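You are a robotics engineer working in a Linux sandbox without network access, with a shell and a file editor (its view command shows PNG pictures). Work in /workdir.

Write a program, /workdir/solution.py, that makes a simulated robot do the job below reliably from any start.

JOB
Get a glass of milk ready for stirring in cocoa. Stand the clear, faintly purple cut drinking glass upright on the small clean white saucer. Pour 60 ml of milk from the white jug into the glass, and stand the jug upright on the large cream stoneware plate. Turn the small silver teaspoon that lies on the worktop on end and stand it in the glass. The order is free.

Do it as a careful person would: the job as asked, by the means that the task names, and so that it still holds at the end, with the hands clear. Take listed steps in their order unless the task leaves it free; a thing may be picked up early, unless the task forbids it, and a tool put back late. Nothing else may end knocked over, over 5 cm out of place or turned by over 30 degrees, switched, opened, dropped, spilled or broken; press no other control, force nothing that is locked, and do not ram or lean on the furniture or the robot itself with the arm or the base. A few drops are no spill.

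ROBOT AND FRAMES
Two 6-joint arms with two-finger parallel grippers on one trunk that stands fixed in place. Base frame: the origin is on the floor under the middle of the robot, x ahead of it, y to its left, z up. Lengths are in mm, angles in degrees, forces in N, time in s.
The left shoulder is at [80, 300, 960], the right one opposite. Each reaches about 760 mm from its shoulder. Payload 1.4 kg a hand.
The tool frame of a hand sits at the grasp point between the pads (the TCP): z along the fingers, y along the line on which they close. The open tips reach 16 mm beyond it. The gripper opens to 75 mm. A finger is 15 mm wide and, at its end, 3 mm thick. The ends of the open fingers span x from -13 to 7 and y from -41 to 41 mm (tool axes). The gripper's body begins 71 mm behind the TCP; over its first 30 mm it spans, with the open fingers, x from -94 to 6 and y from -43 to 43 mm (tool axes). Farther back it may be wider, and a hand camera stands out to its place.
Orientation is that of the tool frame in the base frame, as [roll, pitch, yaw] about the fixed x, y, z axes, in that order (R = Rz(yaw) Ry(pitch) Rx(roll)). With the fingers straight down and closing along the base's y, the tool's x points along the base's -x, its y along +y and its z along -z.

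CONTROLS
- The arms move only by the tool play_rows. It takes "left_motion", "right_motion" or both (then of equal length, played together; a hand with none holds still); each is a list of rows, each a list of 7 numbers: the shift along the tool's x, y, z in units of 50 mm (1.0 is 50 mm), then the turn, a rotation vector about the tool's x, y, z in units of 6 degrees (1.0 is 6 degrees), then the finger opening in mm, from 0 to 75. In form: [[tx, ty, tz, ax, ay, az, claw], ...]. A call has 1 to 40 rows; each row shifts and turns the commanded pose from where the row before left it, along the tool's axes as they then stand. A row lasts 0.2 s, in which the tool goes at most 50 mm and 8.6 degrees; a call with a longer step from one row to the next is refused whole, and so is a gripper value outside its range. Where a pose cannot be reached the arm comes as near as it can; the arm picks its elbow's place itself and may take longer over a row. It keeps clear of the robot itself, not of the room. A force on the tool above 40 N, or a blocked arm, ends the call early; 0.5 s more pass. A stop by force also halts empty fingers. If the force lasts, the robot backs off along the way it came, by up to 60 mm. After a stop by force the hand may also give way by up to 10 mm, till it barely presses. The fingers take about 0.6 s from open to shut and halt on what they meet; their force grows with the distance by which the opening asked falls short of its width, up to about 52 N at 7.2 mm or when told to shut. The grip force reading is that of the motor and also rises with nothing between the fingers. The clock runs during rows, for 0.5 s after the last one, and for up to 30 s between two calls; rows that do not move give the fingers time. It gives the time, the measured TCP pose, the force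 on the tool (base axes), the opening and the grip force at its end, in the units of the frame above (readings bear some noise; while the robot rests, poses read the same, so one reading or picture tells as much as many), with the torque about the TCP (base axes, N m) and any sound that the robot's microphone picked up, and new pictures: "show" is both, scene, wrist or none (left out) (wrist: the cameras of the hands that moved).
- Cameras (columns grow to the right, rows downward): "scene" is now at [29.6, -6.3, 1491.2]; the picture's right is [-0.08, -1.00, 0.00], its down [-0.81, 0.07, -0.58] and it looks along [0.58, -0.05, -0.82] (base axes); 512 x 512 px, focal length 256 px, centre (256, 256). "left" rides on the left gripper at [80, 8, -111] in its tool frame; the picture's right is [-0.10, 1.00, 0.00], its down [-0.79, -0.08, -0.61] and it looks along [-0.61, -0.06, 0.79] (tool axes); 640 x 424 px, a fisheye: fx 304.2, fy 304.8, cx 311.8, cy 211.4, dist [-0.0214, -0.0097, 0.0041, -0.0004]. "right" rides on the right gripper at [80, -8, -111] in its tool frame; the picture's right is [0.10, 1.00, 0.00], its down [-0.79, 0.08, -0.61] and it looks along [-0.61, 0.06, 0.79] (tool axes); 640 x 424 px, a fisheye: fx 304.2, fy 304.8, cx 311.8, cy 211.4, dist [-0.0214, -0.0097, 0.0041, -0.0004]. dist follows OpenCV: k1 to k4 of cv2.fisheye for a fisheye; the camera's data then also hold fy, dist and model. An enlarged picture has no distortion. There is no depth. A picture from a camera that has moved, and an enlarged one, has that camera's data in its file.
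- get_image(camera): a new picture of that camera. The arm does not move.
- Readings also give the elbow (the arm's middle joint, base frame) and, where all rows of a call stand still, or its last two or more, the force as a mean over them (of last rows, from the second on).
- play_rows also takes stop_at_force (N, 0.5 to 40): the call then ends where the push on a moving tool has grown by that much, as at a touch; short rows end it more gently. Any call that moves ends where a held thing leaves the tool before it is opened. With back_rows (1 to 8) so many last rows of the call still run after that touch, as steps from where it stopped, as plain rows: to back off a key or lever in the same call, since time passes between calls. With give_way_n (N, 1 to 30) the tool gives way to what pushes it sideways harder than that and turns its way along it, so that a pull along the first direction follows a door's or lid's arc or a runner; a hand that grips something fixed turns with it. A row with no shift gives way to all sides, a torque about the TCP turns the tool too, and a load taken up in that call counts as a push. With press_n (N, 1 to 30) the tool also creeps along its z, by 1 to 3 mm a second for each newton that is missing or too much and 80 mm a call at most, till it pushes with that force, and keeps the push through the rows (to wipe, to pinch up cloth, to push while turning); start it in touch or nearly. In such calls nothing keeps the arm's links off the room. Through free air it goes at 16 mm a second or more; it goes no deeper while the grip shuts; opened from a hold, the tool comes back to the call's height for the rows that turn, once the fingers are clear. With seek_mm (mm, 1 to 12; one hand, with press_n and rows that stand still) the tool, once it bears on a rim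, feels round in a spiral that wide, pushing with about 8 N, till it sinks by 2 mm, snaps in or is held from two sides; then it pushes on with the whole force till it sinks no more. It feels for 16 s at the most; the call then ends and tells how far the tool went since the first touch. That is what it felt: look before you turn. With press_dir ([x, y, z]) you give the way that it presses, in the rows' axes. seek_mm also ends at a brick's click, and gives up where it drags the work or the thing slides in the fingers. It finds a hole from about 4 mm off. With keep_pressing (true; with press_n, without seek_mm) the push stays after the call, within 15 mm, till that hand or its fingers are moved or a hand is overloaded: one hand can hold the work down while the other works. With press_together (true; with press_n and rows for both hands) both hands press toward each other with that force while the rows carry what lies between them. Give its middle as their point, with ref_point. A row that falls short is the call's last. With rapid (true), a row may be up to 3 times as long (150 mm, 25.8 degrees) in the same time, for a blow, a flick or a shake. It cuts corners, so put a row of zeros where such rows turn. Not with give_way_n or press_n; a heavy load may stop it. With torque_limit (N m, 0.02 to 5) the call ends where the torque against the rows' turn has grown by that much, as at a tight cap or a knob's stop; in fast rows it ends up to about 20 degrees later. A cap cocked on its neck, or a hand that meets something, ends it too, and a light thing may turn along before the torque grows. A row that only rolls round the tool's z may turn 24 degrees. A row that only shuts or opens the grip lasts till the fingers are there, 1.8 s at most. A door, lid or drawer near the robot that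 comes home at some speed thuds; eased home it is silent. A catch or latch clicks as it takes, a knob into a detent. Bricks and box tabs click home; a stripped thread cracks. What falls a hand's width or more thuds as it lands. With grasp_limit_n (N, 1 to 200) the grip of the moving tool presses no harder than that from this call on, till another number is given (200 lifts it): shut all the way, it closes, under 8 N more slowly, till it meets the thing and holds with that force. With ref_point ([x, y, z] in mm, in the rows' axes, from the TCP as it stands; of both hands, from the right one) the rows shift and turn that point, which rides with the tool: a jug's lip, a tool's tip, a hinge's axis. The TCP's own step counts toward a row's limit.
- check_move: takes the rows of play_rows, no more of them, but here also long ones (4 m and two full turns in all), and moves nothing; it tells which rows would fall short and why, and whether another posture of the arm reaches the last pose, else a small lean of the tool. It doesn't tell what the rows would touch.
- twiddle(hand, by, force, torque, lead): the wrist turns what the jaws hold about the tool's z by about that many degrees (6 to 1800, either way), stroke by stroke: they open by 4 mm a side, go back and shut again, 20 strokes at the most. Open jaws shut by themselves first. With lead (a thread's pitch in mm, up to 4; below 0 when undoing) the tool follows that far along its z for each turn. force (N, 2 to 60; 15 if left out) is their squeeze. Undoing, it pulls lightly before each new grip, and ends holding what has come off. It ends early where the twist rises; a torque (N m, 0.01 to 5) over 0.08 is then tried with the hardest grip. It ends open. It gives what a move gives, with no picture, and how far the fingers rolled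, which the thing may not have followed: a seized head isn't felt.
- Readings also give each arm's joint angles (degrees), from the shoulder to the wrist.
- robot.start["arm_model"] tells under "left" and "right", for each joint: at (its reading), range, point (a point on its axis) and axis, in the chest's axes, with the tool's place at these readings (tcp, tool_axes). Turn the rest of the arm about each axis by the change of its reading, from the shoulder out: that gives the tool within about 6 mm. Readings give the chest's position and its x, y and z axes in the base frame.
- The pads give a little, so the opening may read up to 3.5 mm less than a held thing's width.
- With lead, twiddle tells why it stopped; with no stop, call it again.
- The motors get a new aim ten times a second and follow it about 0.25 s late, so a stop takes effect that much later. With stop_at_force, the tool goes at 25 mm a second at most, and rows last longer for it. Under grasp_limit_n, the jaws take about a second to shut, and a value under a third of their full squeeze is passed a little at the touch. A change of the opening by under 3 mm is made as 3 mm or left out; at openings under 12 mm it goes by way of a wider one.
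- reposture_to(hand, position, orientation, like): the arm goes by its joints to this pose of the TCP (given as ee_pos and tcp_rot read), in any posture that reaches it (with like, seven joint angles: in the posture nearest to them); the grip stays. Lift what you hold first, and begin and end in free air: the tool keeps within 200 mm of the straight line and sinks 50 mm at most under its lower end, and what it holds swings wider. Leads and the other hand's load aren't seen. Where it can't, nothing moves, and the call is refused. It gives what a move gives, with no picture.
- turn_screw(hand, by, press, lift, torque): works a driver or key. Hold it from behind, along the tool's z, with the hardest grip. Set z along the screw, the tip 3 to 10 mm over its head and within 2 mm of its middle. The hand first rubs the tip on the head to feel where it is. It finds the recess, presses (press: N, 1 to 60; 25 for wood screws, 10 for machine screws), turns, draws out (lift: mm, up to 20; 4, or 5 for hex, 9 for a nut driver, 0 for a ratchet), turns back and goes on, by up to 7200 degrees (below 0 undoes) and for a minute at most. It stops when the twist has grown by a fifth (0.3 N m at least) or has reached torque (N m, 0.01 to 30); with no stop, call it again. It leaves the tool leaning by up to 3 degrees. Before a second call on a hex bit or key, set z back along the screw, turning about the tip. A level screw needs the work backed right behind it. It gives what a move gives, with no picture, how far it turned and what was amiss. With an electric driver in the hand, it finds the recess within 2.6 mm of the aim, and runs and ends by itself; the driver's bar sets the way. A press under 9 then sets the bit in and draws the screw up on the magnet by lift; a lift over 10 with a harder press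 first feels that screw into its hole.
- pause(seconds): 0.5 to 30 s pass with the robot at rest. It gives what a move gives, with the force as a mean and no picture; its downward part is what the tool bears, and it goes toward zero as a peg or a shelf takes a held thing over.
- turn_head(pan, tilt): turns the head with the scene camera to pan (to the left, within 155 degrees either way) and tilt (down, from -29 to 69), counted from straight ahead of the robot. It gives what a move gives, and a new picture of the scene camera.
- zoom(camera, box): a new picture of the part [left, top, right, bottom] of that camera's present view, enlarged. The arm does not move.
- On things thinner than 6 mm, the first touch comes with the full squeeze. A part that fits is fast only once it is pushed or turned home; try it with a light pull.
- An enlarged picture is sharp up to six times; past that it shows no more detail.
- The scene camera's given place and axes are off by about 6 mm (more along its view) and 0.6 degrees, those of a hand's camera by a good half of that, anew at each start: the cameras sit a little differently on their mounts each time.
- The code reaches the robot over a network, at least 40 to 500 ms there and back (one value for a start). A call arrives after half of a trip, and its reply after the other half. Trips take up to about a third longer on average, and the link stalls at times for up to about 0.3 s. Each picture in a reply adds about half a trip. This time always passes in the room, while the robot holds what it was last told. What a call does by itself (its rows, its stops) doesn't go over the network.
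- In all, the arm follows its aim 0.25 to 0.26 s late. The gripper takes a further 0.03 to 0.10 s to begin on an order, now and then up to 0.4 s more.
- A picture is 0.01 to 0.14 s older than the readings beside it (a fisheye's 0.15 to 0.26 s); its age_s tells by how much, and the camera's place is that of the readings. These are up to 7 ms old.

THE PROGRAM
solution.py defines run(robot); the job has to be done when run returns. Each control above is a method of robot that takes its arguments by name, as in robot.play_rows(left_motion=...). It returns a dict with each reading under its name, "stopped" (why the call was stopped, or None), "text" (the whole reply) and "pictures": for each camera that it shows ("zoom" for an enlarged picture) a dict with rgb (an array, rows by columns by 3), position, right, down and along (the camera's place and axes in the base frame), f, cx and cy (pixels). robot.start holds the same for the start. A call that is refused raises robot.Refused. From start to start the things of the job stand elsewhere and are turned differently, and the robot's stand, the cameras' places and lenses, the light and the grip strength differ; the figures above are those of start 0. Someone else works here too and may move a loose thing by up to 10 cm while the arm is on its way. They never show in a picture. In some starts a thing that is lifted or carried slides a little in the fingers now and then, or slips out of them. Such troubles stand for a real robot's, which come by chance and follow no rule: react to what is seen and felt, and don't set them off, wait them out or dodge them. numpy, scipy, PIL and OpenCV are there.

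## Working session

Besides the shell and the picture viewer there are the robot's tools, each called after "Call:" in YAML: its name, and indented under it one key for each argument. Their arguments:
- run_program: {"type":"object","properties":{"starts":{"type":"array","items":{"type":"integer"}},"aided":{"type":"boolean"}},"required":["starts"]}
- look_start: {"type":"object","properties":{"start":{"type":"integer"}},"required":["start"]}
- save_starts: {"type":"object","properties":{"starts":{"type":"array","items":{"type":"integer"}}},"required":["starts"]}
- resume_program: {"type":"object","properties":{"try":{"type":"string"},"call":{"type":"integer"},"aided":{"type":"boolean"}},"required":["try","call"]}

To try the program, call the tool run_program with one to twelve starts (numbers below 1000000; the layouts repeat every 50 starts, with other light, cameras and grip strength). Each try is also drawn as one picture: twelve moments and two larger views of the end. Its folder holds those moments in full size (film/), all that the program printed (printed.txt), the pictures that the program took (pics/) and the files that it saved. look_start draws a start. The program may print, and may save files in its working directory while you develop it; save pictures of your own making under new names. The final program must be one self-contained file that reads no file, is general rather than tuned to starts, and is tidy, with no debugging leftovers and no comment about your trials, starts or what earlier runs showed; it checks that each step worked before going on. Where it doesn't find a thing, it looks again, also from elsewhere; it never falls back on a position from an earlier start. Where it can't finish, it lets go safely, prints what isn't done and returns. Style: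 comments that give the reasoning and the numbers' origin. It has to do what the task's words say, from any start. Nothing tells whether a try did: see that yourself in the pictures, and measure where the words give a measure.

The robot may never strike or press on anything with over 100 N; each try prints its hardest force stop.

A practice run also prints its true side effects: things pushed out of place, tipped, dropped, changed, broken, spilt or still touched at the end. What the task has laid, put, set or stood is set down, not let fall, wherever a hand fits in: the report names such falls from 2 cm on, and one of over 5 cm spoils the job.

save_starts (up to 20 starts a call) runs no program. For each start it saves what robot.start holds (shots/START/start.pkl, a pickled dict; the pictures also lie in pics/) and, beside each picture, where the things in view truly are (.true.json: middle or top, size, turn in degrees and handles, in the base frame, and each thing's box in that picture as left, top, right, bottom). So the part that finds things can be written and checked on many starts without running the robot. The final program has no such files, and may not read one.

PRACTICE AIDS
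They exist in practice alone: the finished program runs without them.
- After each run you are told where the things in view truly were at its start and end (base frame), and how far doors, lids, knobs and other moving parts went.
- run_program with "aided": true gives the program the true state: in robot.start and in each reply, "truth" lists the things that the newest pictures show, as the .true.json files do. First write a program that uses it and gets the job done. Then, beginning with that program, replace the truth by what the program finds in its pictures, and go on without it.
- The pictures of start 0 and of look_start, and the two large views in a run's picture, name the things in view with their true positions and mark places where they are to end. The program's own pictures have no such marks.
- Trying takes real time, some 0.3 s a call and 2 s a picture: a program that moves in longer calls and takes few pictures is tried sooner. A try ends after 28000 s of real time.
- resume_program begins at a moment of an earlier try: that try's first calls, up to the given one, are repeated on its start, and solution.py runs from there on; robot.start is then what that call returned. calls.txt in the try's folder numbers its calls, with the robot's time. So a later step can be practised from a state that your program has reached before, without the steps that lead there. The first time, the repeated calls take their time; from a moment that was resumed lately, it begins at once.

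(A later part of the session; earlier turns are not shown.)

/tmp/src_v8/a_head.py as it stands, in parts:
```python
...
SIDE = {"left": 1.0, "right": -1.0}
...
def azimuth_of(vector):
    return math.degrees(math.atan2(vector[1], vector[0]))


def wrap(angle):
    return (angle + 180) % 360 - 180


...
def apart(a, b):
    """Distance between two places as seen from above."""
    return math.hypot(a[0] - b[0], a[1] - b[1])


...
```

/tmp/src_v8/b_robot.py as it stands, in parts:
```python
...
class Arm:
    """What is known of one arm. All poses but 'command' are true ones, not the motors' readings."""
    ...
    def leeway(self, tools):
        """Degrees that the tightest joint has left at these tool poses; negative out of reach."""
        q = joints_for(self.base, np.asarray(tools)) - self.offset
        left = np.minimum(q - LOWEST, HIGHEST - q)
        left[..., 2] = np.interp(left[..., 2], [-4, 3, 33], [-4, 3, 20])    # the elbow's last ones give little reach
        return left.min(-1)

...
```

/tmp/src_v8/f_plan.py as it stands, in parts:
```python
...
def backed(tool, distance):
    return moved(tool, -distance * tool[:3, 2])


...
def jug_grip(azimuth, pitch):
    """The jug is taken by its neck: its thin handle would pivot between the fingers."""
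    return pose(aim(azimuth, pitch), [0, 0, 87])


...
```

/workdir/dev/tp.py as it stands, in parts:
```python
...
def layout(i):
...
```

Call:
run_program:
  starts: [100,57,40,41,42,43,44,45,46,47,48,49]

```text
start 100: the program ran to its end; ended at 544 s after 280 calls; force stops 0; side effects: none; picture: runs/030_start100/film.png
truly, at the start (base frame, mm): drinking glass middle [520.0, 276.0, 955.0], turned -47.0 degrees; saucer middle [521.0, -19.0, 910.0], turned -94.0 degrees; milk jug middle [633.0, -170.0, 950.0], turned -135.0 degrees; large stoneware plate middle [530.0, -430.0, 912.0], turned -90.0 degrees; teaspoon middle [441.0, 121.0, 907.0], turned 19.0 degrees; dish brush middle [480.0, 550.0, 920.0], turned -90.0 degrees; notepad middle [697.0, -320.0, 904.0], turned -90.0 degrees; left crockery cupboard door middle [427.0, 293.0, 506.0], turned to 0.0 degrees (shut 0.0, open 108.0); side plate middle [742.0, 310.0, 910.0], turned -90.0 degrees; mug middle [705.0, 132.0, 947.0], turned -115.0 degrees; right crockery cupboard door middle [427.0, -115.0, 506.0], turned to 0.0 degrees (shut 0.0, open 108.0)
truly, at the end (base frame, mm): drinking glass middle [520.0, -16.0, 961.0], turned -52.0 degrees; saucer middle [521.0, -19.0, 910.0], turned -95.0 degrees; milk jug middle [521.0, -440.0, 958.0], turned -110.0 degrees; large stoneware plate middle [530.0, -430.0, 912.0], turned -90.0 degrees; teaspoon middle [521.0, -18.0, 976.0], turned 148.0 degrees; purple glass top [520.0, -16.0, 914.0], turned -52.0 degrees; dish brush middle [480.0, 550.0, 920.0], turned -90.0 degrees; sink plug middle [680.0, 595.0, 914.0], turned -90.0 degrees; mug middle [725.0, -490.0, 947.0], turned -120.0 degrees
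truly, parts that move: left crockery cupboard door turns from 0 (shut) to 108 (open) degrees: 0 at the start, 0 to 0 on the way, 0 at the end; right crockery cupboard door turns from 0 (shut) to 108 (open) degrees: 0 at the start, 0 to 0 on the way, 0 at the end; kettle switch turns from 0 (shut) to 14 (open) degrees: 0 at the start, 0 to 0 on the way, 0 at the end; kettle lid turns from 0 (shut) to 82 (open) degrees: -0 at the start, -0 to -0 on the way, -0 at the end; wall cupboard light button slides from 0 (shut) to 2 (open) mm: -0 at the start, -0 to -0 on the way, -0 at the end
Trouble: the jug has slid in the fingers
Trouble: the move was stopped: stopped in row 5 (left hand): the held thing left the tool; the commanded pose is now the measured one
Trouble: the move was stopped: stopped in row 5 (left hand): the held thing left the tool; the commanded pose is now the measured one
Done; the glass holds 60 ml of milk.

start 57: the program ran to its end; ended at 433 s after 206 calls; force stops 0; side effects: none; picture: runs/030_start57/film.png
truly, at the start (base frame, mm): drinking glass middle [673.0, 298.0, 955.0], turned -67.0 degrees; saucer middle [639.0, 153.0, 910.0], turned -95.0 degrees; milk jug middle [577.0, -76.0, 950.0], turned -82.0 degrees; large stoneware plate middle [630.0, -330.0, 912.0], turned -90.0 degrees; teaspoon middle [516.0, 339.0, 907.0], turned 86.0 degrees; purple glass top [673.0, 298.0, 908.0], turned -67.0 degrees; dish brush middle [580.0, 650.0, 920.0], turned -90.0 degrees; notepad middle [797.0, -220.0, 904.0], turned -90.0 degrees; left crockery cupboard door middle [527.0, 393.0, 506.0], turned to 0.0 degrees (shut 0.0, open 108.0); mug middle [805.0, 232.0, 947.0], turned -115.0 degrees; mug middle [825.0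, -390.0, 947.0], turned -120.0 degrees
truly, at the end (base frame, mm): drinking glass middle [634.0, 152.0, 961.0], turned -68.0 degrees; saucer middle [637.0, 153.0, 910.0], turned -96.0 degrees; milk jug middle [620.0, -346.0, 958.0], turned -111.0 degrees; large stoneware plate middle [630.0, -330.0, 912.0], turned -90.0 degrees; teaspoon middle [646.0, 141.0, 982.0], turned 146.0 degrees; purple glass top [634.0, 152.0, 914.0], turned -68.0 degrees; dish brush middle [580.0, 650.0, 920.0], turned -90.0 degrees
truly, parts that move: left crockery cupboard door turns from 0 (shut) to 108 (open) degrees: 0 at the start, 0 to 0 on the way, 0 at the end; kitchen scale tare button slides from 0 (shut) to 2 (open) mm: -0 at the start, -0 to -0 on the way, -0 at the end; kettle switch turns from 0 (shut) to 14 (open) degrees: 0 at the start, 0 to 0 on the way, 0 at the end; kettle lid turns from 0 (shut) to 82 (open) degrees: -0 at the start, -0 to -0 on the way, -0 at the end
Done; the glass holds 60 ml of milk.

start 40: the program ran to its end; ended at 665 s after 296 calls; force stops 0; side effects: none; picture: runs/030_start40/film.png
truly, at the start (base frame, mm): drinking glass middle [527.0, 262.0, 955.0], turned 67.0 degrees; saucer middle [490.0, 117.0, 910.0], turned -94.0 degrees; milk jug middle [496.0, -47.0, 950.0], turned -72.0 degrees; large stoneware plate middle [480.0, -280.0, 912.0], turned -90.0 degrees; teaspoon middle [407.0, 295.0, 907.0], turned -104.0 degrees; purple glass top [527.0, 262.0, 908.0], turned 67.0 degrees; mug middle [655.0, 282.0, 947.0], turned -115.0 degrees; dish brush middle [430.0, 700.0, 920.0], turned -90.0 degrees; kitchen scale tare button middle [619.0, -600.0, 919.0], slid to -0.0 (shut 0.0, open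 2.0); side plate middle [692.0, 460.0, 910.0], turned -90.0 degrees
truly, at the end (base frame, mm): drinking glass middle [489.0, 115.0, 961.0], turned 67.0 degrees; saucer middle [490.0, 117.0, 910.0], turned -94.0 degrees; milk jug middle [475.0, -297.0, 958.0], turned -92.0 degrees; large stoneware plate middle [480.0, -280.0, 912.0], turned -90.0 degrees; teaspoon middle [490.0, 112.0, 976.0], turned 156.0 degrees; purple glass top [489.0, 115.0, 914.0], turned 67.0 degrees; dish brush middle [430.0, 700.0, 920.0], turned -90.0 degrees; kitchen scale tare button middle [619.0, -600.0, 919.0], slid to -0.0 (shut 0.0, open 2.0); sink plug middle [630.0, 745.0, 914.0], turned -90.0 degrees; mug middle [675.0, -340.0, 947.0], turned -120.0 degrees; side plate middle [692.0, 460.0, 910.0], turned -90.0 degrees; kitchen scale middle [705.0, -545.0, 909.0], turned -90.0 degrees; block of cheese middle [720.0, -551.0, 933.0], turned -90.0 degrees
truly, parts that move: kitchen scale tare button slides from 0 (shut) to 2 (open) mm: -0 at the start, -0 to -0 on the way, -0 at the end; kettle switch turns from 0 (shut) to 14 (open) degrees: 0 at the start, 0 to 0 on the way, 0 at the end; kettle lid turns from 0 (shut) to 82 (open) degrees: -0 at the start, -0 to -0 on the way, -0 at the end; wall cupboard light button slides from 0 (shut) to 2 (open) mm: -0 at the start, -0 to -0 on the way, -0 at the end; left crockery cupboard door turns from 0 (shut) to 108 (open) degrees: 0 at the start, 0 to 0 on the way, 0 at the end
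Trouble: the jug has slid in the fingers
Trouble: the jug has slid in the fingers
Done; the glass holds 59 ml of milk.

start 41: the program ran to its end; ended at 370 s after 175 calls; force stops 0; side effects: none; picture: runs/030_start41/film.png
truly, at the start (base frame, mm): drinking glass middle [521.0, 301.0, 955.0], turned -11.0 degrees; saucer middle [530.0, 180.0, 910.0], turned -90.0 degrees; milk jug middle [518.0, 33.0, 950.0], turned -72.0 degrees; large stoneware plate middle [480.0, -230.0, 912.0], turned -90.0 degrees; teaspoon middle [443.0, 357.0, 907.0], turned 86.0 degrees; purple glass top [521.0, 301.0, 908.0], turned -11.0 degrees; dish brush middle [430.0, 750.0, 920.0], turned -90.0 degrees; kitchen scale tare button middle [619.0, -550.0, 919.0], slid to -0.0 (shut 0.0, open 2.0); mug middle [675.0, -290.0, 947.0], turned -120.0 degrees; left crockery cupboard door middle [377.0, 493.0, 506.0], turned to 0.0 degrees (shut 0.0, open 108.0); kitchen scale middle [705.0, -495.0, 909.0], turned -90.0 degrees; notepad middle [647.0, -120.0, 904.0], turned -90.0 degrees; sink plug middle [630.0, 795.0, 914.0], turned -90.0 degrees; block of cheese middle [720.0, -501.0, 933.0], turned -90.0 degrees
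truly, at the end (base frame, mm): drinking glass middle [529.0, 180.0, 961.0], turned -15.0 degrees; saucer middle [530.0, 180.0, 910.0], turned -90.0 degrees; milk jug middle [479.0, -245.0, 958.0], turned -93.0 degrees; large stoneware plate middle [480.0, -230.0, 912.0], turned -90.0 degrees; teaspoon middle [531.0, 178.0, 976.0], turned 169.0 degrees; purple glass top [529.0, 180.0, 914.0], turned -15.0 degrees; dish brush middle [430.0, 750.0, 920.0], turned -90.0 degrees; kitchen scale tare button middle [619.0, -550.0, 919.0], slid to -0.0 (shut 0.0, open 2.0); side plate middle [692.0, 510.0, 910.0], turned -90.0 degrees; sink plug middle [630.0, 795.0, 914.0], turned -90.0 degrees; kitchen scale middle [705.0, -495.0, 909.0], turned -90.0 degrees; mug middle [655.0, 332.0, 947.0], turned -115.0 degrees; block of cheese middle [720.0, -501.0, 933.0], turned -90.0 degrees; mug middle [675.0, -290.0, 947.0], turned -120.0 degrees
truly, parts that move: kitchen scale tare button slides from 0 (shut) to 2 (open) mm: -0 at the start, -0 to -0 on the way, -0 at the end; left crockery cupboard door turns from 0 (shut) to 108 (open) degrees: 0 at the start, 0 to 0 on the way, 0 at the end; kettle switch turns from 0 (shut) to 14 (open) degrees: 0 at the start, 0 to 0 on the way, 0 at the end; kettle lid turns from 0 (shut) to 82 (open) degrees: -0 at the start, -0 to -0 on the way, -0 at the end; wall cupboard light button slides from 0 (shut) to 2 (open) mm: -0 at the start, -0 to -0 on the way, -0 at the end
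Trouble: the glass is not where it was seen
Done; the glass holds 60 ml of milk.

start 42: the program ran to its end; ended at 559 s after 297 calls; force stops 0; side effects: none; picture: runs/030_start42/film.png
truly, at the start (base frame, mm): drinking glass middle [590.0, 357.0, 955.0], turned 7.0 degrees; saucer middle [503.0, 123.0, 910.0], turned -79.0 degrees; milk jug middle [518.0, -33.0, 950.0], turned 165.0 degrees; large stoneware plate middle [530.0, -330.0, 912.0], turned -90.0 degrees; teaspoon middle [454.0, 296.0, 907.0], turned -136.0 degrees; purple glass top [590.0, 357.0, 908.0], turned 7.0 degrees; dish brush middle [480.0, 650.0, 920.0], turned -90.0 degrees; notepad middle [697.0, -220.0, 904.0], turned -90.0 degrees; left crockery cupboard door middle [427.0, 393.0, 506.0], turned to 0.0 degrees (shut 0.0, open 108.0); mug middle [705.0, 232.0, 947.0], turned -115.0 degrees; mug middle [725.0, -390.0, 947.0], turned -120.0 degrees; side plate middle [742.0, 410.0, 910.0], turned -90.0 degrees
truly, at the end (base frame, mm): drinking glass middle [505.0, 57.0, 961.0], turned 1.0 degrees; saucer middle [506.0, 56.0, 910.0], turned -85.0 degrees; milk jug middle [524.0, -345.0, 958.0], turned -107.0 degrees; large stoneware plate middle [530.0, -330.0, 912.0], turned -90.0 degrees; teaspoon middle [506.0, 55.0, 976.0], turned 155.0 degrees; purple glass top [505.0, 57.0, 914.0], turned 1.0 degrees; dish brush middle [480.0, 650.0, 920.0], turned -90.0 degrees; sink plug middle [680.0, 695.0, 914.0], turned -90.0 degrees; kitchen scale tare button middle [669.0, -650.0, 919.0], slid to -0.0 (shut 0.0, open 2.0)
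truly, parts that move: left crockery cupboard door turns from 0 (shut) to 108 (open) degrees: 0 at the start, 0 to 0 on the way, 0 at the end; kitchen scale tare button slides from 0 (shut) to 2 (open) mm: -0 at the start, -0 to -0 on the way, -0 at the end; kettle switch turns from 0 (shut) to 14 (open) degrees: 0 at the start, 0 to 0 on the way, 0 at the end; kettle lid turns from 0 (shut) to 82 (open) degrees: -0 at the start, -0 to -0 on the way, -0 at the end; wall cupboard light button slides from 0 (shut) to 2 (open) mm: -0 at the start, -0 to -0 on the way, -0 at the end
Trouble: the glass has slid in the fingers
Trouble: the jug has slid in the fingers
Done; the glass holds 60 ml of milk.

start 43: the program ran to its end; ended at 411 s after 187 calls; force stops 0; side effects: none; picture: runs/030_start43/film.png
truly, at the start (base frame, mm): drinking glass middle [554.0, 303.0, 955.0], turned 100.0 degrees; saucer middle [509.0, 103.0, 910.0], turned -11.0 degrees; milk jug middle [620.0, -69.0, 950.0], turned -118.0 degrees; large stoneware plate middle [530.0, -330.0, 912.0], turned -90.0 degrees; teaspoon middle [447.0, 256.0, 907.0], turned 126.0 degrees; purple glass top [554.0, 303.0, 908.0], turned 100.0 degrees; dish brush middle [480.0, 650.0, 920.0], turned -90.0 degrees; notepad middle [697.0, -220.0, 904.0], turned -90.0 degrees; left crockery cupboard door middle [427.0, 393.0, 506.0], turned to 0.0 degrees (shut 0.0, open 108.0); mug middle [705.0, 232.0, 947.0], turned -115.0 degrees; mug middle [725.0, -390.0, 947.0], turned -120.0 degrees; side plate middle [742.0, 410.0, 910.0], turned -90.0 degrees
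truly, at the end (base frame, mm): drinking glass middle [509.0, 104.0, 961.0], turned 100.0 degrees; saucer middle [509.0, 103.0, 910.0], turned -11.0 degrees; milk jug middle [522.0, -344.0, 958.0], turned -106.0 degrees; large stoneware plate middle [530.0, -330.0, 912.0], turned -90.0 degrees; teaspoon middle [510.0, 100.0, 976.0], turned 153.0 degrees; purple glass top [509.0, 104.0, 914.0], turned 100.0 degrees; dish brush middle [480.0, 650.0, 920.0], turned -90.0 degrees; sink plug middle [680.0, 695.0, 914.0], turned -90.0 degrees; kitchen scale tare button middle [669.0, -650.0, 919.0], slid to -0.0 (shut 0.0, open 2.0)
truly, parts that move: left crockery cupboard door turns from 0 (shut) to 108 (open) degrees: 0 at the start, 0 to 0 on the way, 0 at the end; kitchen scale tare button slides from 0 (shut) to 2 (open) mm: -0 at the start, -0 to -0 on the way, -0 at the end; kettle switch turns from 0 (shut) to 14 (open) degrees: 0 at the start, 0 to 0 on the way, 0 at the end; wall cupboard light button slides from 0 (shut) to 2 (open) mm: -0 at the start, -0 to -0 on the way, -0 at the end; kettle lid turns from 0 (shut) to 82 (open) degrees: -0 at the start, -0 to -0 on the way, -0 at the end
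Trouble: the glass is not where it was seen
Done; the glass holds 61 ml of milk.

start 44: the program ran to its end; ended at 376 s after 198 calls; force stops 0; side effects: none; picture: runs/030_start44/film.png
truly, at the start (base frame, mm): drinking glass middle [524.0, 443.0, 955.0], turned 39.0 degrees; saucer middle [628.0, 101.0, 910.0], turned -178.0 degrees; milk jug middle [407.0, 26.0, 950.0], turned 153.0 degrees; large stoneware plate middle [480.0, -230.0, 912.0], turned -90.0 degrees; teaspoon middle [383.0, 189.0, 907.0], turned -115.0 degrees; purple glass top [524.0, 443.0, 908.0], turned 39.0 degrees; dish brush middle [430.0, 750.0, 920.0], turned -90.0 degrees; kitchen scale tare button middle [619.0, -550.0, 919.0], slid to -0.0 (shut 0.0, open 2.0); mug middle [675.0, -290.0, 947.0], turned -120.0 degrees; left crockery cupboard door middle [377.0, 493.0, 506.0], turned to 0.0 degrees (shut 0.0, open 108.0); kitchen scale middle [705.0, -495.0, 909.0], turned -90.0 degrees; notepad middle [647.0, -120.0, 904.0], turned -90.0 degrees; sink plug middle [630.0, 795.0, 914.0], turned -90.0 degrees; block of cheese middle [720.0, -501.0, 933.0], turned -90.0 degrees
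truly, at the end (base frame, mm): drinking glass middle [627.0, 100.0, 961.0], turned 39.0 degrees; saucer middle [628.0, 101.0, 910.0], turned -178.0 degrees; milk jug middle [475.0, -245.0, 958.0], turned -95.0 degrees; large stoneware plate middle [480.0, -230.0, 912.0], turned -90.0 degrees; teaspoon middle [628.0, 99.0, 976.0], turned 172.0 degrees; purple glass top [627.0, 100.0, 914.0], turned 39.0 degrees; dish brush middle [430.0, 750.0, 920.0], turned -90.0 degrees; kitchen scale tare button middle [619.0, -550.0, 919.0], slid to -0.0 (shut 0.0, open 2.0); side plate middle [692.0, 510.0, 910.0], turned -90.0 degrees; kitchen scale middle [705.0, -495.0, 909.0], turned -90.0 degrees; sink plug middle [630.0, 795.0, 914.0], turned -90.0 degrees; mug middle [655.0, 332.0, 947.0], turned -115.0 degrees; block of cheese middle [720.0, -501.0, 933.0], turned -90.0 degrees; mug middle [675.0, -290.0, 947.0], turned -120.0 degrees
truly, parts that move: kitchen scale tare button slides from 0 (shut) to 2 (open) mm: -0 at the start, -0 to -0 on the way, -0 at the end; left crockery cupboard door turns from 0 (shut) to 108 (open) degrees: 0 at the start, 0 to 0 on the way, 0 at the end; kettle switch turns from 0 (shut) to 14 (open) degrees: 0 at the start, 0 to 0 on the way, 0 at the end; kettle lid turns from 0 (shut) to 82 (open) degrees: -0 at the start, -0 to -0 on the way, -0 at the end; wall cupboard light button slides from 0 (shut) to 2 (open) mm: -0 at the start, -0 to -0 on the way, -0 at the end; right crockery cupboard door turns from 0 (shut) to 108 (open) degrees: 0 at the start, 0 to 0 on the way, 0 at the end
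Done; the glass holds 57 ml of milk.

start 45: the program ran to its end; ended at 469 s after 215 calls; force stops 0; side effects: none; picture: runs/030_start45/film.png
truly, at the start (base frame, mm): drinking glass middle [437.0, 286.0, 955.0], turned 129.0 degrees; saucer middle [414.0, 55.0, 910.0], turned -52.0 degrees; milk jug middle [614.0, -17.0, 950.0], turned 13.0 degrees; large stoneware plate middle [480.0, -280.0, 912.0], turned -90.0 degrees; teaspoon middle [430.0, 384.0, 907.0], turned -5.0 degrees; purple glass top [437.0, 286.0, 908.0], turned 129.0 degrees; mug middle [655.0, 282.0, 947.0], turned -115.0 degrees; dish brush middle [430.0, 700.0, 920.0], turned -90.0 degrees; kitchen scale tare button middle [619.0, -600.0, 919.0], slid to -0.0 (shut 0.0, open 2.0); side plate middle [692.0, 460.0, 910.0], turned -90.0 degrees
truly, at the end (base frame, mm): drinking glass middle [418.0, 53.0, 961.0], turned 127.0 degrees; saucer middle [416.0, 54.0, 910.0], turned -52.0 degrees; milk jug middle [477.0, -297.0, 958.0], turned -95.0 degrees; large stoneware plate middle [480.0, -280.0, 912.0], turned -90.0 degrees; teaspoon middle [417.0, 48.0, 976.0], turned 142.0 degrees; purple glass top [418.0, 53.0, 914.0], turned 127.0 degrees; dish brush middle [430.0, 700.0, 920.0], turned -90.0 degrees; kitchen scale tare button middle [619.0, -600.0, 919.0], slid to -0.0 (shut 0.0, open 2.0); sink plug middle [630.0, 745.0, 914.0], turned -90.0 degrees; mug middle [675.0, -340.0, 947.0], turned -120.0 degrees; side plate middle [692.0, 460.0, 910.0], turned -90.0 degrees; kitchen scale middle [705.0, -545.0, 909.0], turned -90.0 degrees; block of cheese middle [720.0, -551.0, 933.0], turned -90.0 degrees
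truly, parts that move: kitchen scale tare button slides from 0 (shut) to 2 (open) mm: -0 at the start, -0 to -0 on the way, -0 at the end; kettle switch turns from 0 (shut) to 14 (open) degrees: 0 at the start, 0 to 0 on the way, 0 at the end; kettle lid turns from 0 (shut) to 82 (open) degrees: -0 at the start, -0 to -0 on the way, -0 at the end; wall cupboard light button slides from 0 (shut) to 2 (open) mm: -0 at the start, -0 to -0 on the way, -0 at the end; left crockery cupboard door turns from 0 (shut) to 108 (open) degrees: 0 at the start, 0 to 0 on the way, 0 at the end
Trouble: the glass is not where it was seen
Done; the glass holds 60 ml of milk.

start 46: the program ran to its end; ended at 490 s after 208 calls; force stops 0; side effects: none; picture: runs/030_start46/film.png
truly, at the start (base frame, mm): drinking glass middle [536.0, 279.0, 955.0], turned 0.0 degrees; saucer middle [586.0, 107.0, 910.0], turned 172.0 degrees; milk jug middle [503.0, -60.0, 950.0], turned 98.0 degrees; large stoneware plate middle [480.0, -280.0, 912.0], turned -90.0 degrees; teaspoon middle [415.0, 310.0, 907.0], turned 126.0 degrees; purple glass top [536.0, 279.0, 908.0], turned 0.0 degrees; mug middle [655.0, 282.0, 947.0], turned -115.0 degrees; dish brush middle [430.0, 700.0, 920.0], turned -90.0 degrees; kitchen scale tare button middle [619.0, -600.0, 919.0], slid to -0.0 (shut 0.0, open 2.0); side plate middle [692.0, 460.0, 910.0], turned -90.0 degrees
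truly, at the end (base frame, mm): drinking glass middle [585.0, 107.0, 961.0], turned 1.0 degrees; saucer middle [586.0, 107.0, 910.0], turned 172.0 degrees; milk jug middle [476.0, -296.0, 958.0], turned -96.0 degrees; large stoneware plate middle [480.0, -280.0, 912.0], turned -90.0 degrees; teaspoon middle [586.0, 104.0, 976.0], turned 164.0 degrees; dish brush middle [430.0, 700.0, 920.0], turned -90.0 degrees; kitchen scale tare button middle [619.0, -600.0, 919.0], slid to -0.0 (shut 0.0, open 2.0); sink plug middle [630.0, 745.0, 914.0], turned -90.0 degrees; mug middle [675.0, -340.0, 947.0], turned -120.0 degrees; side plate middle [692.0, 460.0, 910.0], turned -90.0 degrees; kitchen scale middle [705.0, -545.0, 909.0], turned -90.0 degrees; block of cheese middle [720.0, -551.0, 933.0], turned -90.0 degrees
truly, parts that move: kitchen scale tare button slides from 0 (shut) to 2 (open) mm: -0 at the start, -0 to -0 on the way, -0 at the end; kettle switch turns from 0 (shut) to 14 (open) degrees: 0 at the start, 0 to 0 on the way, 0 at the end; kettle lid turns from 0 (shut) to 82 (open) degrees: -0 at the start, -0 to -0 on the way, -0 at the end; wall cupboard light button slides from 0 (shut) to 2 (open) mm: -0 at the start, -0 to -0 on the way, -0 at the end
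Trouble: the jug is not where it was seen
Trouble: the jug is not where it was seen
Trouble: the jug is not where it was seen
Done; the glass holds 63 ml of milk.

start 47: the program ran to its end; ended at 449 s after 213 calls; force stops 0; side effects: none; picture: runs/030_start47/film.png
truly, at the start (base frame, mm): drinking glass middle [553.0, 217.0, 955.0], turned 18.0 degrees; saucer middle [627.0, 75.0, 910.0], turned 83.0 degrees; milk jug middle [459.0, -7.0, 950.0], turned 71.0 degrees; large stoneware plate middle [530.0, -330.0, 912.0], turned -90.0 degrees; teaspoon middle [447.0, 253.0, 907.0], turned -69.0 degrees; purple glass top [553.0, 217.0, 908.0], turned 18.0 degrees; dish brush middle [480.0, 650.0, 920.0], turned -90.0 degrees; notepad middle [697.0, -220.0, 904.0], turned -90.0 degrees; left crockery cupboard door middle [427.0, 393.0, 506.0], turned to 0.0 degrees (shut 0.0, open 108.0); mug middle [705.0, 232.0, 947.0], turned -115.0 degrees; mug middle [725.0, -390.0, 947.0], turned -120.0 degrees; side plate middle [742.0, 410.0, 910.0], turned -90.0 degrees
truly, at the end (base frame, mm): drinking glass middle [628.0, 73.0, 961.0], turned 19.0 degrees; saucer middle [627.0, 75.0, 910.0], turned 83.0 degrees; milk jug middle [520.0, -345.0, 958.0], turned -110.0 degrees; large stoneware plate middle [530.0, -330.0, 912.0], turned -90.0 degrees; teaspoon middle [639.0, 65.0, 981.0], turned 160.0 degrees; purple glass top [628.0, 73.0, 914.0], turned 19.0 degrees; dish brush middle [480.0, 650.0, 920.0], turned -90.0 degrees; sink plug middle [680.0, 695.0, 914.0], turned -90.0 degrees; kitchen scale tare button middle [669.0, -650.0, 919.0], slid to -0.0 (shut 0.0, open 2.0)
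truly, parts that move: left crockery cupboard door turns from 0 (shut) to 108 (open) degrees: 0 at the start, 0 to 0 on the way, 0 at the end; kitchen scale tare button slides from 0 (shut) to 2 (open) mm: -0 at the start, -0 to -0 on the way, -0 at the end; kettle switch turns from 0 (shut) to 14 (open) degrees: 0 at the start, 0 to 0 on the way, 0 at the end; wall cupboard light button slides from 0 (shut) to 2 (open) mm: -0 at the start, -0 to -0 on the way, -0 at the end; kettle lid turns from 0 (shut) to 82 (open) degrees: -0 at the start, -0 to -0 on the way, -0 at the end
Done; the glass holds 61 ml of milk.

start 48: the program ran to its end; ended at 291 s after 66 calls; force stops 0; side effects: none; picture: runs/030_start48/film.png
truly, at the start (base frame, mm): drinking glass middle [524.0, 256.0, 955.0], turned 130.0 degrees; saucer middle [566.0, -47.0, 910.0], turned -93.0 degrees; milk jug middle [698.0, -141.0, 950.0], turned -86.0 degrees; large stoneware plate middle [530.0, -430.0, 912.0], turned -90.0 degrees; teaspoon middle [431.0, 11.0, 907.0], turned 60.0 degrees; purple glass top [524.0, 256.0, 908.0], turned 130.0 degrees; dish brush middle [480.0, 550.0, 920.0], turned -90.0 degrees; notepad middle [697.0, -320.0, 904.0], turned -90.0 degrees; left crockery cupboard door middle [427.0, 293.0, 506.0], turned to 0.0 degrees (shut 0.0, open 108.0); mug middle [705.0, 132.0, 947.0], turned -115.0 degrees; side plate middle [742.0, 310.0, 910.0], turned -90.0 degrees; right crockery cupboard door middle [427.0, -115.0, 506.0], turned to 0.0 degrees (shut 0.0, open 108.0)
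truly, at the end (base frame, mm): drinking glass middle [524.0, 256.0, 955.0], turned 130.0 degrees; saucer middle [566.0, -47.0, 910.0], turned -93.0 degrees; milk jug middle [698.0, -141.0, 950.0], turned -86.0 degrees; large stoneware plate middle [530.0, -430.0, 912.0], turned -90.0 degrees; teaspoon middle [425.0, 297.0, 907.0], turned 89.0 degrees; dish brush middle [480.0, 550.0, 920.0], turned -90.0 degrees; sink plug middle [680.0, 595.0, 914.0], turned -90.0 degrees; mug middle [725.0, -490.0, 947.0], turned -120.0 degrees
truly, parts that move: left crockery cupboard door turns from 0 (shut) to 108 (open) degrees: 0 at the start, 0 to 0 on the way, 0 at the end; right crockery cupboard door turns from 0 (shut) to 108 (open) degrees: 0 at the start, 0 to 0 on the way, 0 at the end; kettle switch turns from 0 (shut) to 14 (open) degrees: 0 at the start, 0 to 0 on the way, 0 at the end; kettle lid turns from 0 (shut) to 82 (open) degrees: -0 at the start, -0 to -0 on the way, -0 at the end; wall cupboard light button slides from 0 (shut) to 2 (open) mm: -0 at the start, -0 to -0 on the way, -0 at the end
Trouble: there is no room for pouring
Trouble: there is no room for pouring
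Trouble: there is no room for pouring
Trouble: there is no room for pouring
Trouble: there is no room for pouring
Trouble: there is no room for pouring
Trouble: there is no room for pouring
Trouble: there is no room for pouring
Not done: the glass is not on the saucer; the glass holds 0 ml of milk; the jug is not on the plate; the spoon is not in the glass

start 49: the program ran to its end; ended at 429 s after 138 calls; force stops 0; side effects: milk jug tipped; spilled 87 ml or g; something was spilt; picture: runs/030_start49/film.png
truly, at the start (base frame, mm): drinking glass middle [528.0, 419.0, 955.0], turned 170.0 degrees; saucer middle [499.0, 180.0, 910.0], turned -77.0 degrees; milk jug middle [475.0, -18.0, 950.0], turned -99.0 degrees; large stoneware plate middle [444.0, -259.0, 912.0], turned 90.0 degrees; teaspoon middle [396.0, 318.0, 907.0], turned -27.0 degrees; purple glass top [528.0, 419.0, 908.0], turned 170.0 degrees; dish brush middle [430.0, 700.0, 920.0], turned -90.0 degrees
truly, at the end (base frame, mm): drinking glass middle [397.0, 85.0, 955.0], turned 170.0 degrees; saucer middle [499.0, 180.0, 910.0], turned -77.0 degrees; milk jug middle [439.0, -37.0, 929.0], turned -48.0 degrees; large stoneware plate middle [444.0, -259.0, 912.0], turned 90.0 degrees; teaspoon middle [396.0, 318.0, 907.0], turned -27.0 degrees; purple glass top [397.0, 85.0, 908.0], turned 170.0 degrees; dish brush middle [430.0, 700.0, 920.0], turned -90.0 degrees; kitchen scale tare button middle [619.0, -600.0, 919.0], slid to -0.0 (shut 0.0, open 2.0); sink plug middle [630.0, 745.0, 914.0], turned -90.0 degrees; mug middle [675.0, -340.0, 947.0], turned -120.0 degrees; kitchen scale middle [705.0, -545.0, 909.0], turned -90.0 degrees; side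 plate middle [692.0, 460.0, 910.0], turned -90.0 degrees; block of cheese middle [720.0, -551.0, 933.0], turned -90.0 degrees
truly, parts that move: kitchen scale tare button slides from 0 (shut) to 2 (open) mm: -0 at the start, -0 to -0 on the way, -0 at the end; kettle switch turns from 0 (shut) to 14 (open) degrees: 0 at the start, 0 to 0 on the way, 0 at the end; kettle lid turns from 0 (shut) to 82 (open) degrees: -0 at the start, -0 to -0 on the way, -0 at the end; wall cupboard light button slides from 0 (shut) to 2 (open) mm: -0 at the start, -0 to -0 on the way, -0 at the end
Trouble: the jug has slid in the fingers
Trouble: the jug is not to be seen
Trouble: the jug is not to be seen
Trouble: the jug is not to be seen
Trouble: the jug is not to be seen
Trouble: the jug is not to be seen
Trouble: the jug is not to be seen
Trouble: the jug is not to be seen
Not done: the glass is not on the saucer; the glass holds 0 ml of milk; the jug is not on the plate; the spoon is not in the glass
```

```bash
cd /workdir/runs/030_start49; ls . film; ls pics | head -70 | tr '\n' ' '; sed -n 22,100p calls.txt | cut -c1-60 | tr '\n' ';'
```

```text
.:
calls.txt
film
film.png
pics
printed.txt
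solution.py

film:
00_0s.png
01_21s.png
02_46s.png
03_77s.png
04_104s.png
05_135s.png
06_161s.png
07_202s.png
08_251s.png
09_293s.png
10_361s.png
11_429s.png
000_left.json 000_left.png 000_right.json 000_right.png 000_scene.json 000_scene.png 005_scene.json 005_scene.png 007_zoom.json 007_zoom.png 008_zoom.json 008_zoom.png 009_zoom.json 009_zoom.png 010_zoom.json 010_zoom.png 011_zoom.json 011_zoom.png 012_zoom.json 012_zoom.png 013_left.json 013_left.png 013_right.json 013_right.png 015_left.json 015_left.png 015_right.json 015_right.png 016_left.json 016_left.png 016_right.json 016_right.png 018_left.json 018_left.png 018_right.json 018_right.png 019_left.json 019_left.png 019_right.json 019_right.png 021_left.json 021_left.png 021_right.json 021_right.png 022_left.json 022_left.png 022_right.json 022_right.png 024_left.json 024_left.png 024_right.json 024_right.png 026_left.json 026_left.png 026_right.json 026_right.png 027_left.json 027_left.png 027_right.json 027_right.png 030_zoom.json 030_zoom.png 032_zoom.json 032_zoom.png 033_zoom.json 033_zoom.png 036_left.json 036_left.png 038_left.json 038_left.png 22 55.5 s play_rows;23 60.1 s play_rows;24 76.9 s zoom;25 77.0 s zoom;26 77.0 s zoom;27 92.5 s play_rows;28 92.6 s get_image;29 94.3 s play_rows;30 94.4 s get_image;31 95.7 s play_rows;32 97.2 s play_rows;33 98.4 s play_rows;34 99.8 s play_rows;35 101.3 s play_rows;36 102.9 s play_rows;37 104.4 s play_rows;38 106.0 s play_rows;39 107.2 s play_rows;40 108.3 s play_rows;41 109.3 s play_rows;42 110.8 s play_rows;43 113.4 s play_rows;44 117.6 s play_rows;45 118.3 s reposture_to;46 118.4 s zoom;47 118.5 s zoom;48 118.6 s zoom;49 135.4 s play_rows;50 136.2 s play_rows;51 136.9 s play_rows;52 140.7 s play_rows;53 140.7 s get_image;54 142.9 s play_rows;55 142.9 s get_image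;56 144.4 s play_rows;57 146.0 s play_rows;58 147.6 s play_rows;59 147.7 s get_image;60 149.3 s play_rows;61 150.9 s play_rows;62 152.0 s play_rows;63 152.8 s play_rows;64 153.5 s play_rows;65 153.6 s zoom;66 153.9 s get_image;67 154.0 s zoom;68 156.0 s play_rows;69 158.0 s play_rows;70 160.7 s play_rows;71 162.3 s play_rows;72 163.8 s play_rows;73 165.0 s play_rows;74 165.7 s play_rows;75 166.5 s play_rows;76 167.2 s play_rows;77 168.0 s play_rows;78 168.7 s play_rows;79 169.5 s play_rows;80 170.2 s play_rows;81 171.0 s play_rows;82 172.2 s play_rows;83 173.1 s play_rows;84 175.1 s play_rows;85 177.7 s play_rows;86 181.4 s play_rows;87 182.2 s reposture_to;88 186.5 s play_rows;89 187.3 s reposture_to;90 187.4 s zoom;91 187.4 s zoom;92 187.6 s zoom;93 202.1 s play_rows;94 208.4 s play_rows;95 215.0 s play_rows;96 222.7 s play_rows;97 222.8 s zoom;98 222.9 s zoom;99 223.0 s zoom;100 237.5 s play_rows;
```

View /workdir/runs/030_start49/film.png

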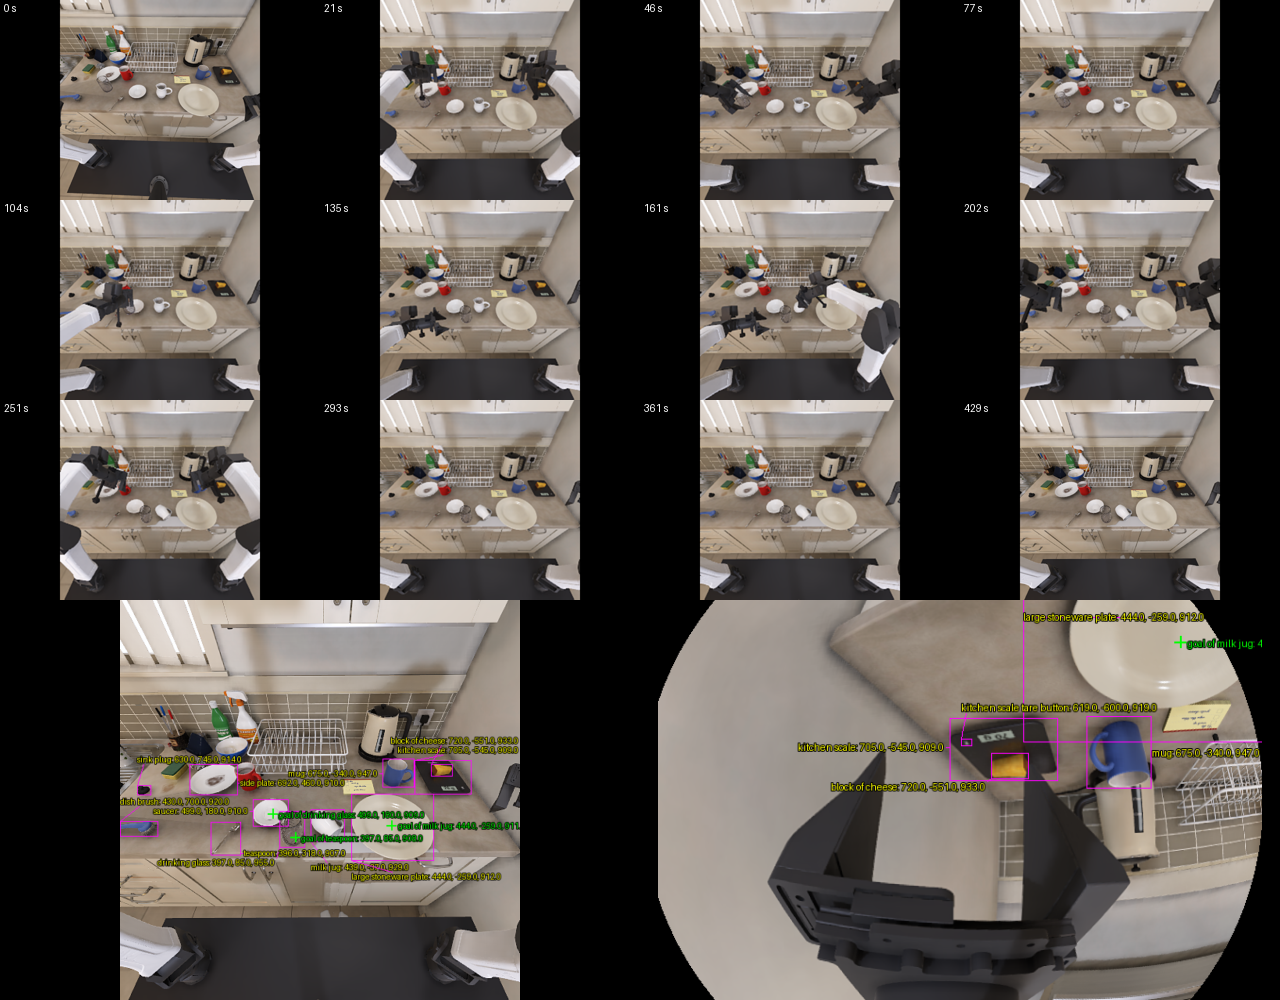

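```bash
cd /workdir/runs/030_start49; ls pics | grep png | tail -n +34 | head -22 | tr '\n' ' '; python - <<'E'
import cv2,numpy as np,glob
a=cv2.imread('film/06_161s.png'); print(a.shape)
s=a.shape[0]/200
def c(f):
    a=cv2.imread(f); return cv2.resize(a[int(70*s):int(150*s),int(60*s):int(150*s)],(560,500),interpolation=cv2.INTER_CUBIC)
cv2.imwrite('/workdir/v/a.png',np.hstack([c('film/05_135s.png'),c('film/06_161s.png'),c('film/07_202s.png')]))
E
```

```text
036_left.png 038_left.png 058_zoom.png 059_zoom.png 060_zoom.png 066_right.png 069_right.png 073_left.png 080_zoom.png 081_left.png 082_zoom.png 108_zoom.png 109_zoom.png 110_zoom.png 111_left.png 111_right.png 113_left.png 113_right.png 114_left.png 114_right.png 117_zoom.png 118_zoom.png (400, 640, 3)
```

View /workdir/v/a.png

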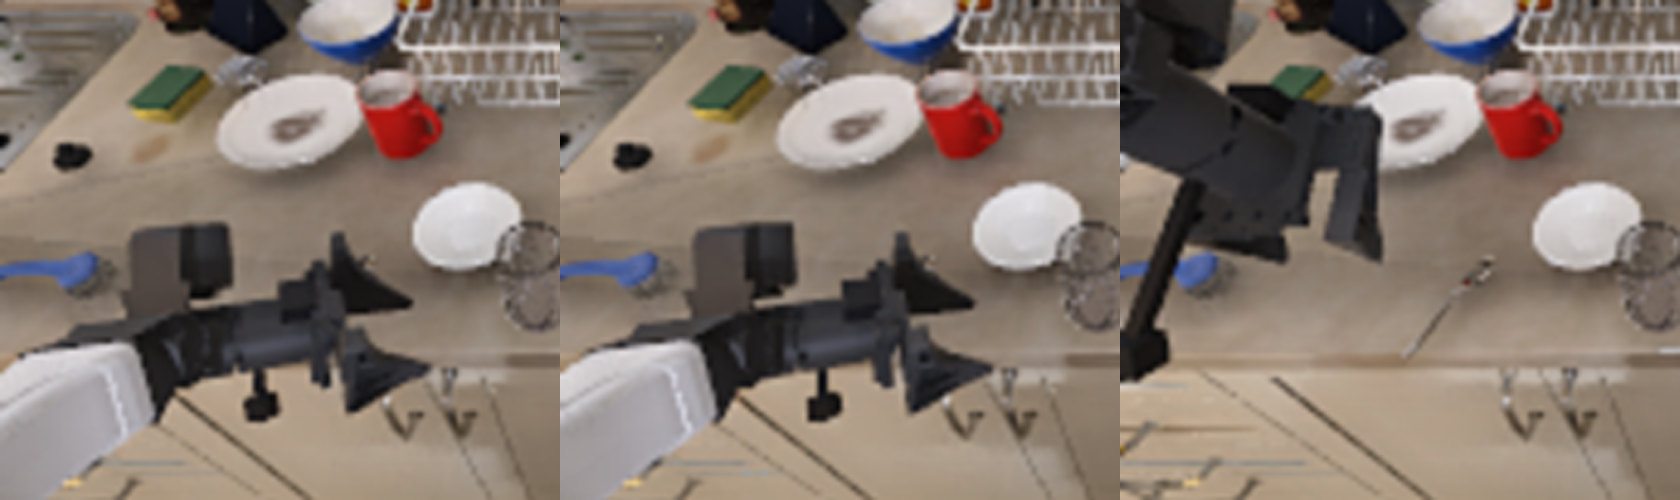

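View /workdir/runs/030_start48/film.png

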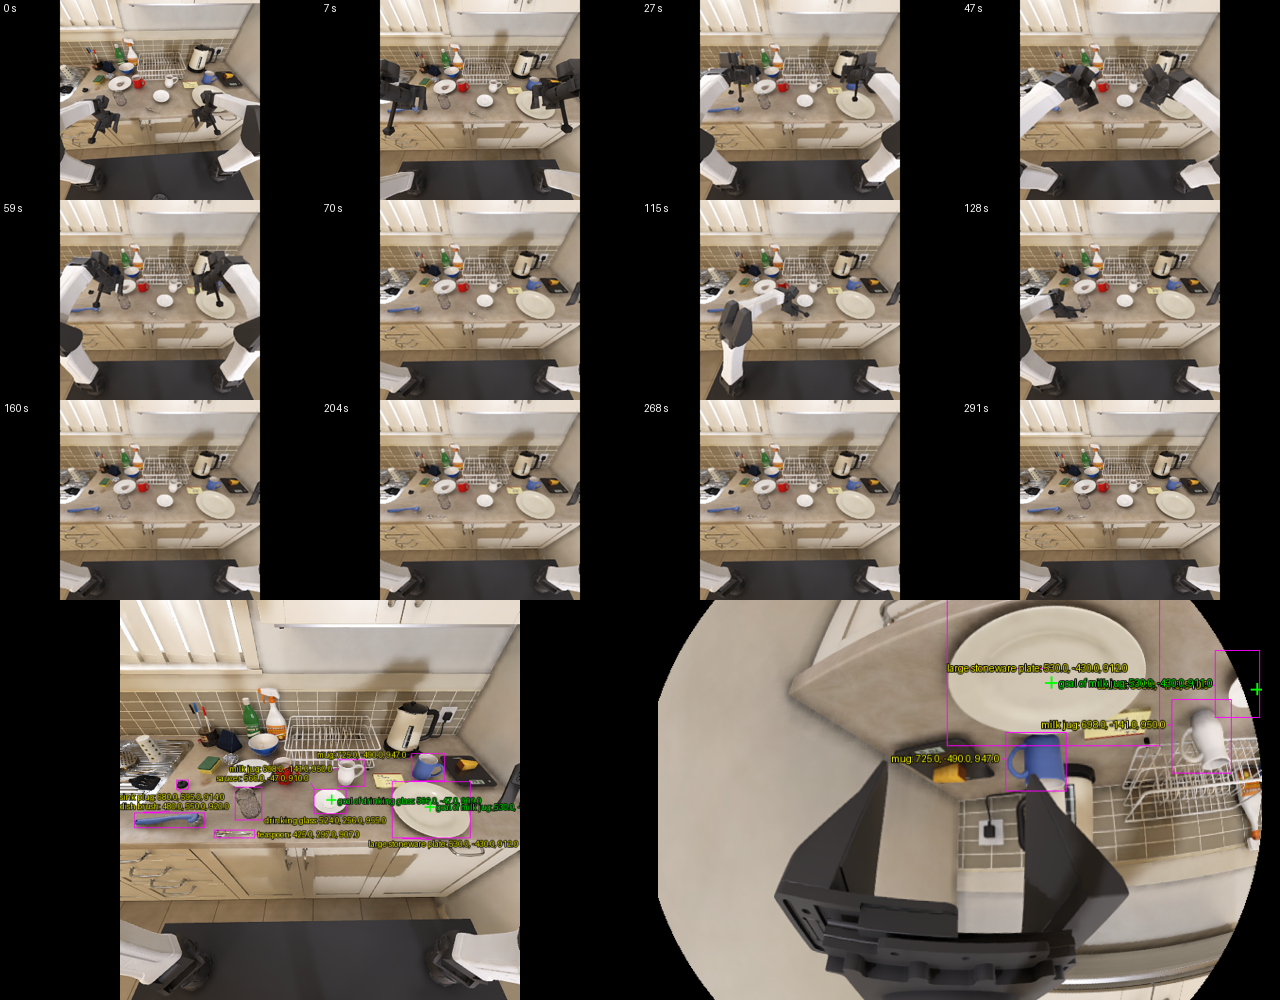

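Call:
save_starts:
  starts: [40,41,42,43,44,45,46,47,48,49]

```text
shots/40: start.pkl, pics/000_scene.true.json, pics/000_right.true.json, pics/000_left.true.json
shots/41: start.pkl, pics/000_scene.true.json, pics/000_right.true.json, pics/000_left.true.json
shots/42: start.pkl, pics/000_scene.true.json, pics/000_right.true.json, pics/000_left.true.json
shots/43: start.pkl, pics/000_scene.true.json, pics/000_right.true.json, pics/000_left.true.json
shots/44: start.pkl, pics/000_scene.true.json, pics/000_right.true.json, pics/000_left.true.json
shots/45: start.pkl, pics/000_scene.true.json, pics/000_right.true.json, pics/000_left.true.json
shots/46: start.pkl, pics/000_scene.true.json, pics/000_right.true.json, pics/000_left.true.json
shots/47: start.pkl, pics/000_scene.true.json, pics/000_right.true.json, pics/000_left.true.json
shots/48: start.pkl, pics/000_scene.true.json, pics/000_right.true.json, pics/000_left.true.json
shots/49: start.pkl, pics/000_scene.true.json, pics/000_right.true.json, pics/000_left.true.json
```

```bash
cd /workdir/dev; cat > t67.py <<'E'
from lib import *
import tp
s,T=tp.layout(48); F=T['jug']; print(F[:3,3],azimuth_of(F[:3,0]))
for h in SIDE:
    a=Arm(h,s); rad=azimuth_of(F[:3,3]-a.base); print(h,'dist',apart(F[:3,3],a.base),'radial in jug frame',wrap(rad-azimuth_of(F[:3,0])))
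    for p in (12,20,29,38,46,55):
        for back in (0,7):
            az=np.arange(-180,180,2); le=a.leeway([F@backed(jug_grip(z,p),back) for z in az]); ok=az[le>4]
            print(' pitch',p,'back',back,(ok.min(),ok.max()) if len(ok) else None,end=';')
        print()
E
python t67.py
```

```text
[ 696.6  -121.05  900.  ] 94.0
left dist 763.2481804390146 radial in jug frame -127.48054109016212
 pitch 12 back 0 None; pitch 12 back 7 None;
 pitch 20 back 0 None; pitch 20 back 7 None;
 pitch 29 back 0 None; pitch 29 back 7 None;
 pitch 38 back 0 None; pitch 38 back 7 None;
 pitch 46 back 0 None; pitch 46 back 7 None;
 pitch 55 back 0 None; pitch 55 back 7 None;
right dist 661.2785511036195 radial in jug frame -78.29918906802544
 pitch 12 back 0 (np.int64(-130), np.int64(-26)); pitch 12 back 7 (np.int64(-130), np.int64(-26));
 pitch 20 back 0 (np.int64(-122), np.int64(-34)); pitch 20 back 7 (np.int64(-124), np.int64(-34));
 pitch 29 back 0 (np.int64(-108), np.int64(-48)); pitch 29 back 7 (np.int64(-110), np.int64(-46));
 pitch 38 back 0 None; pitch 38 back 7 None;
 pitch 46 back 0 None; pitch 46 back 7 None;
 pitch 55 back 0 None; pitch 55 back 7 None;
```

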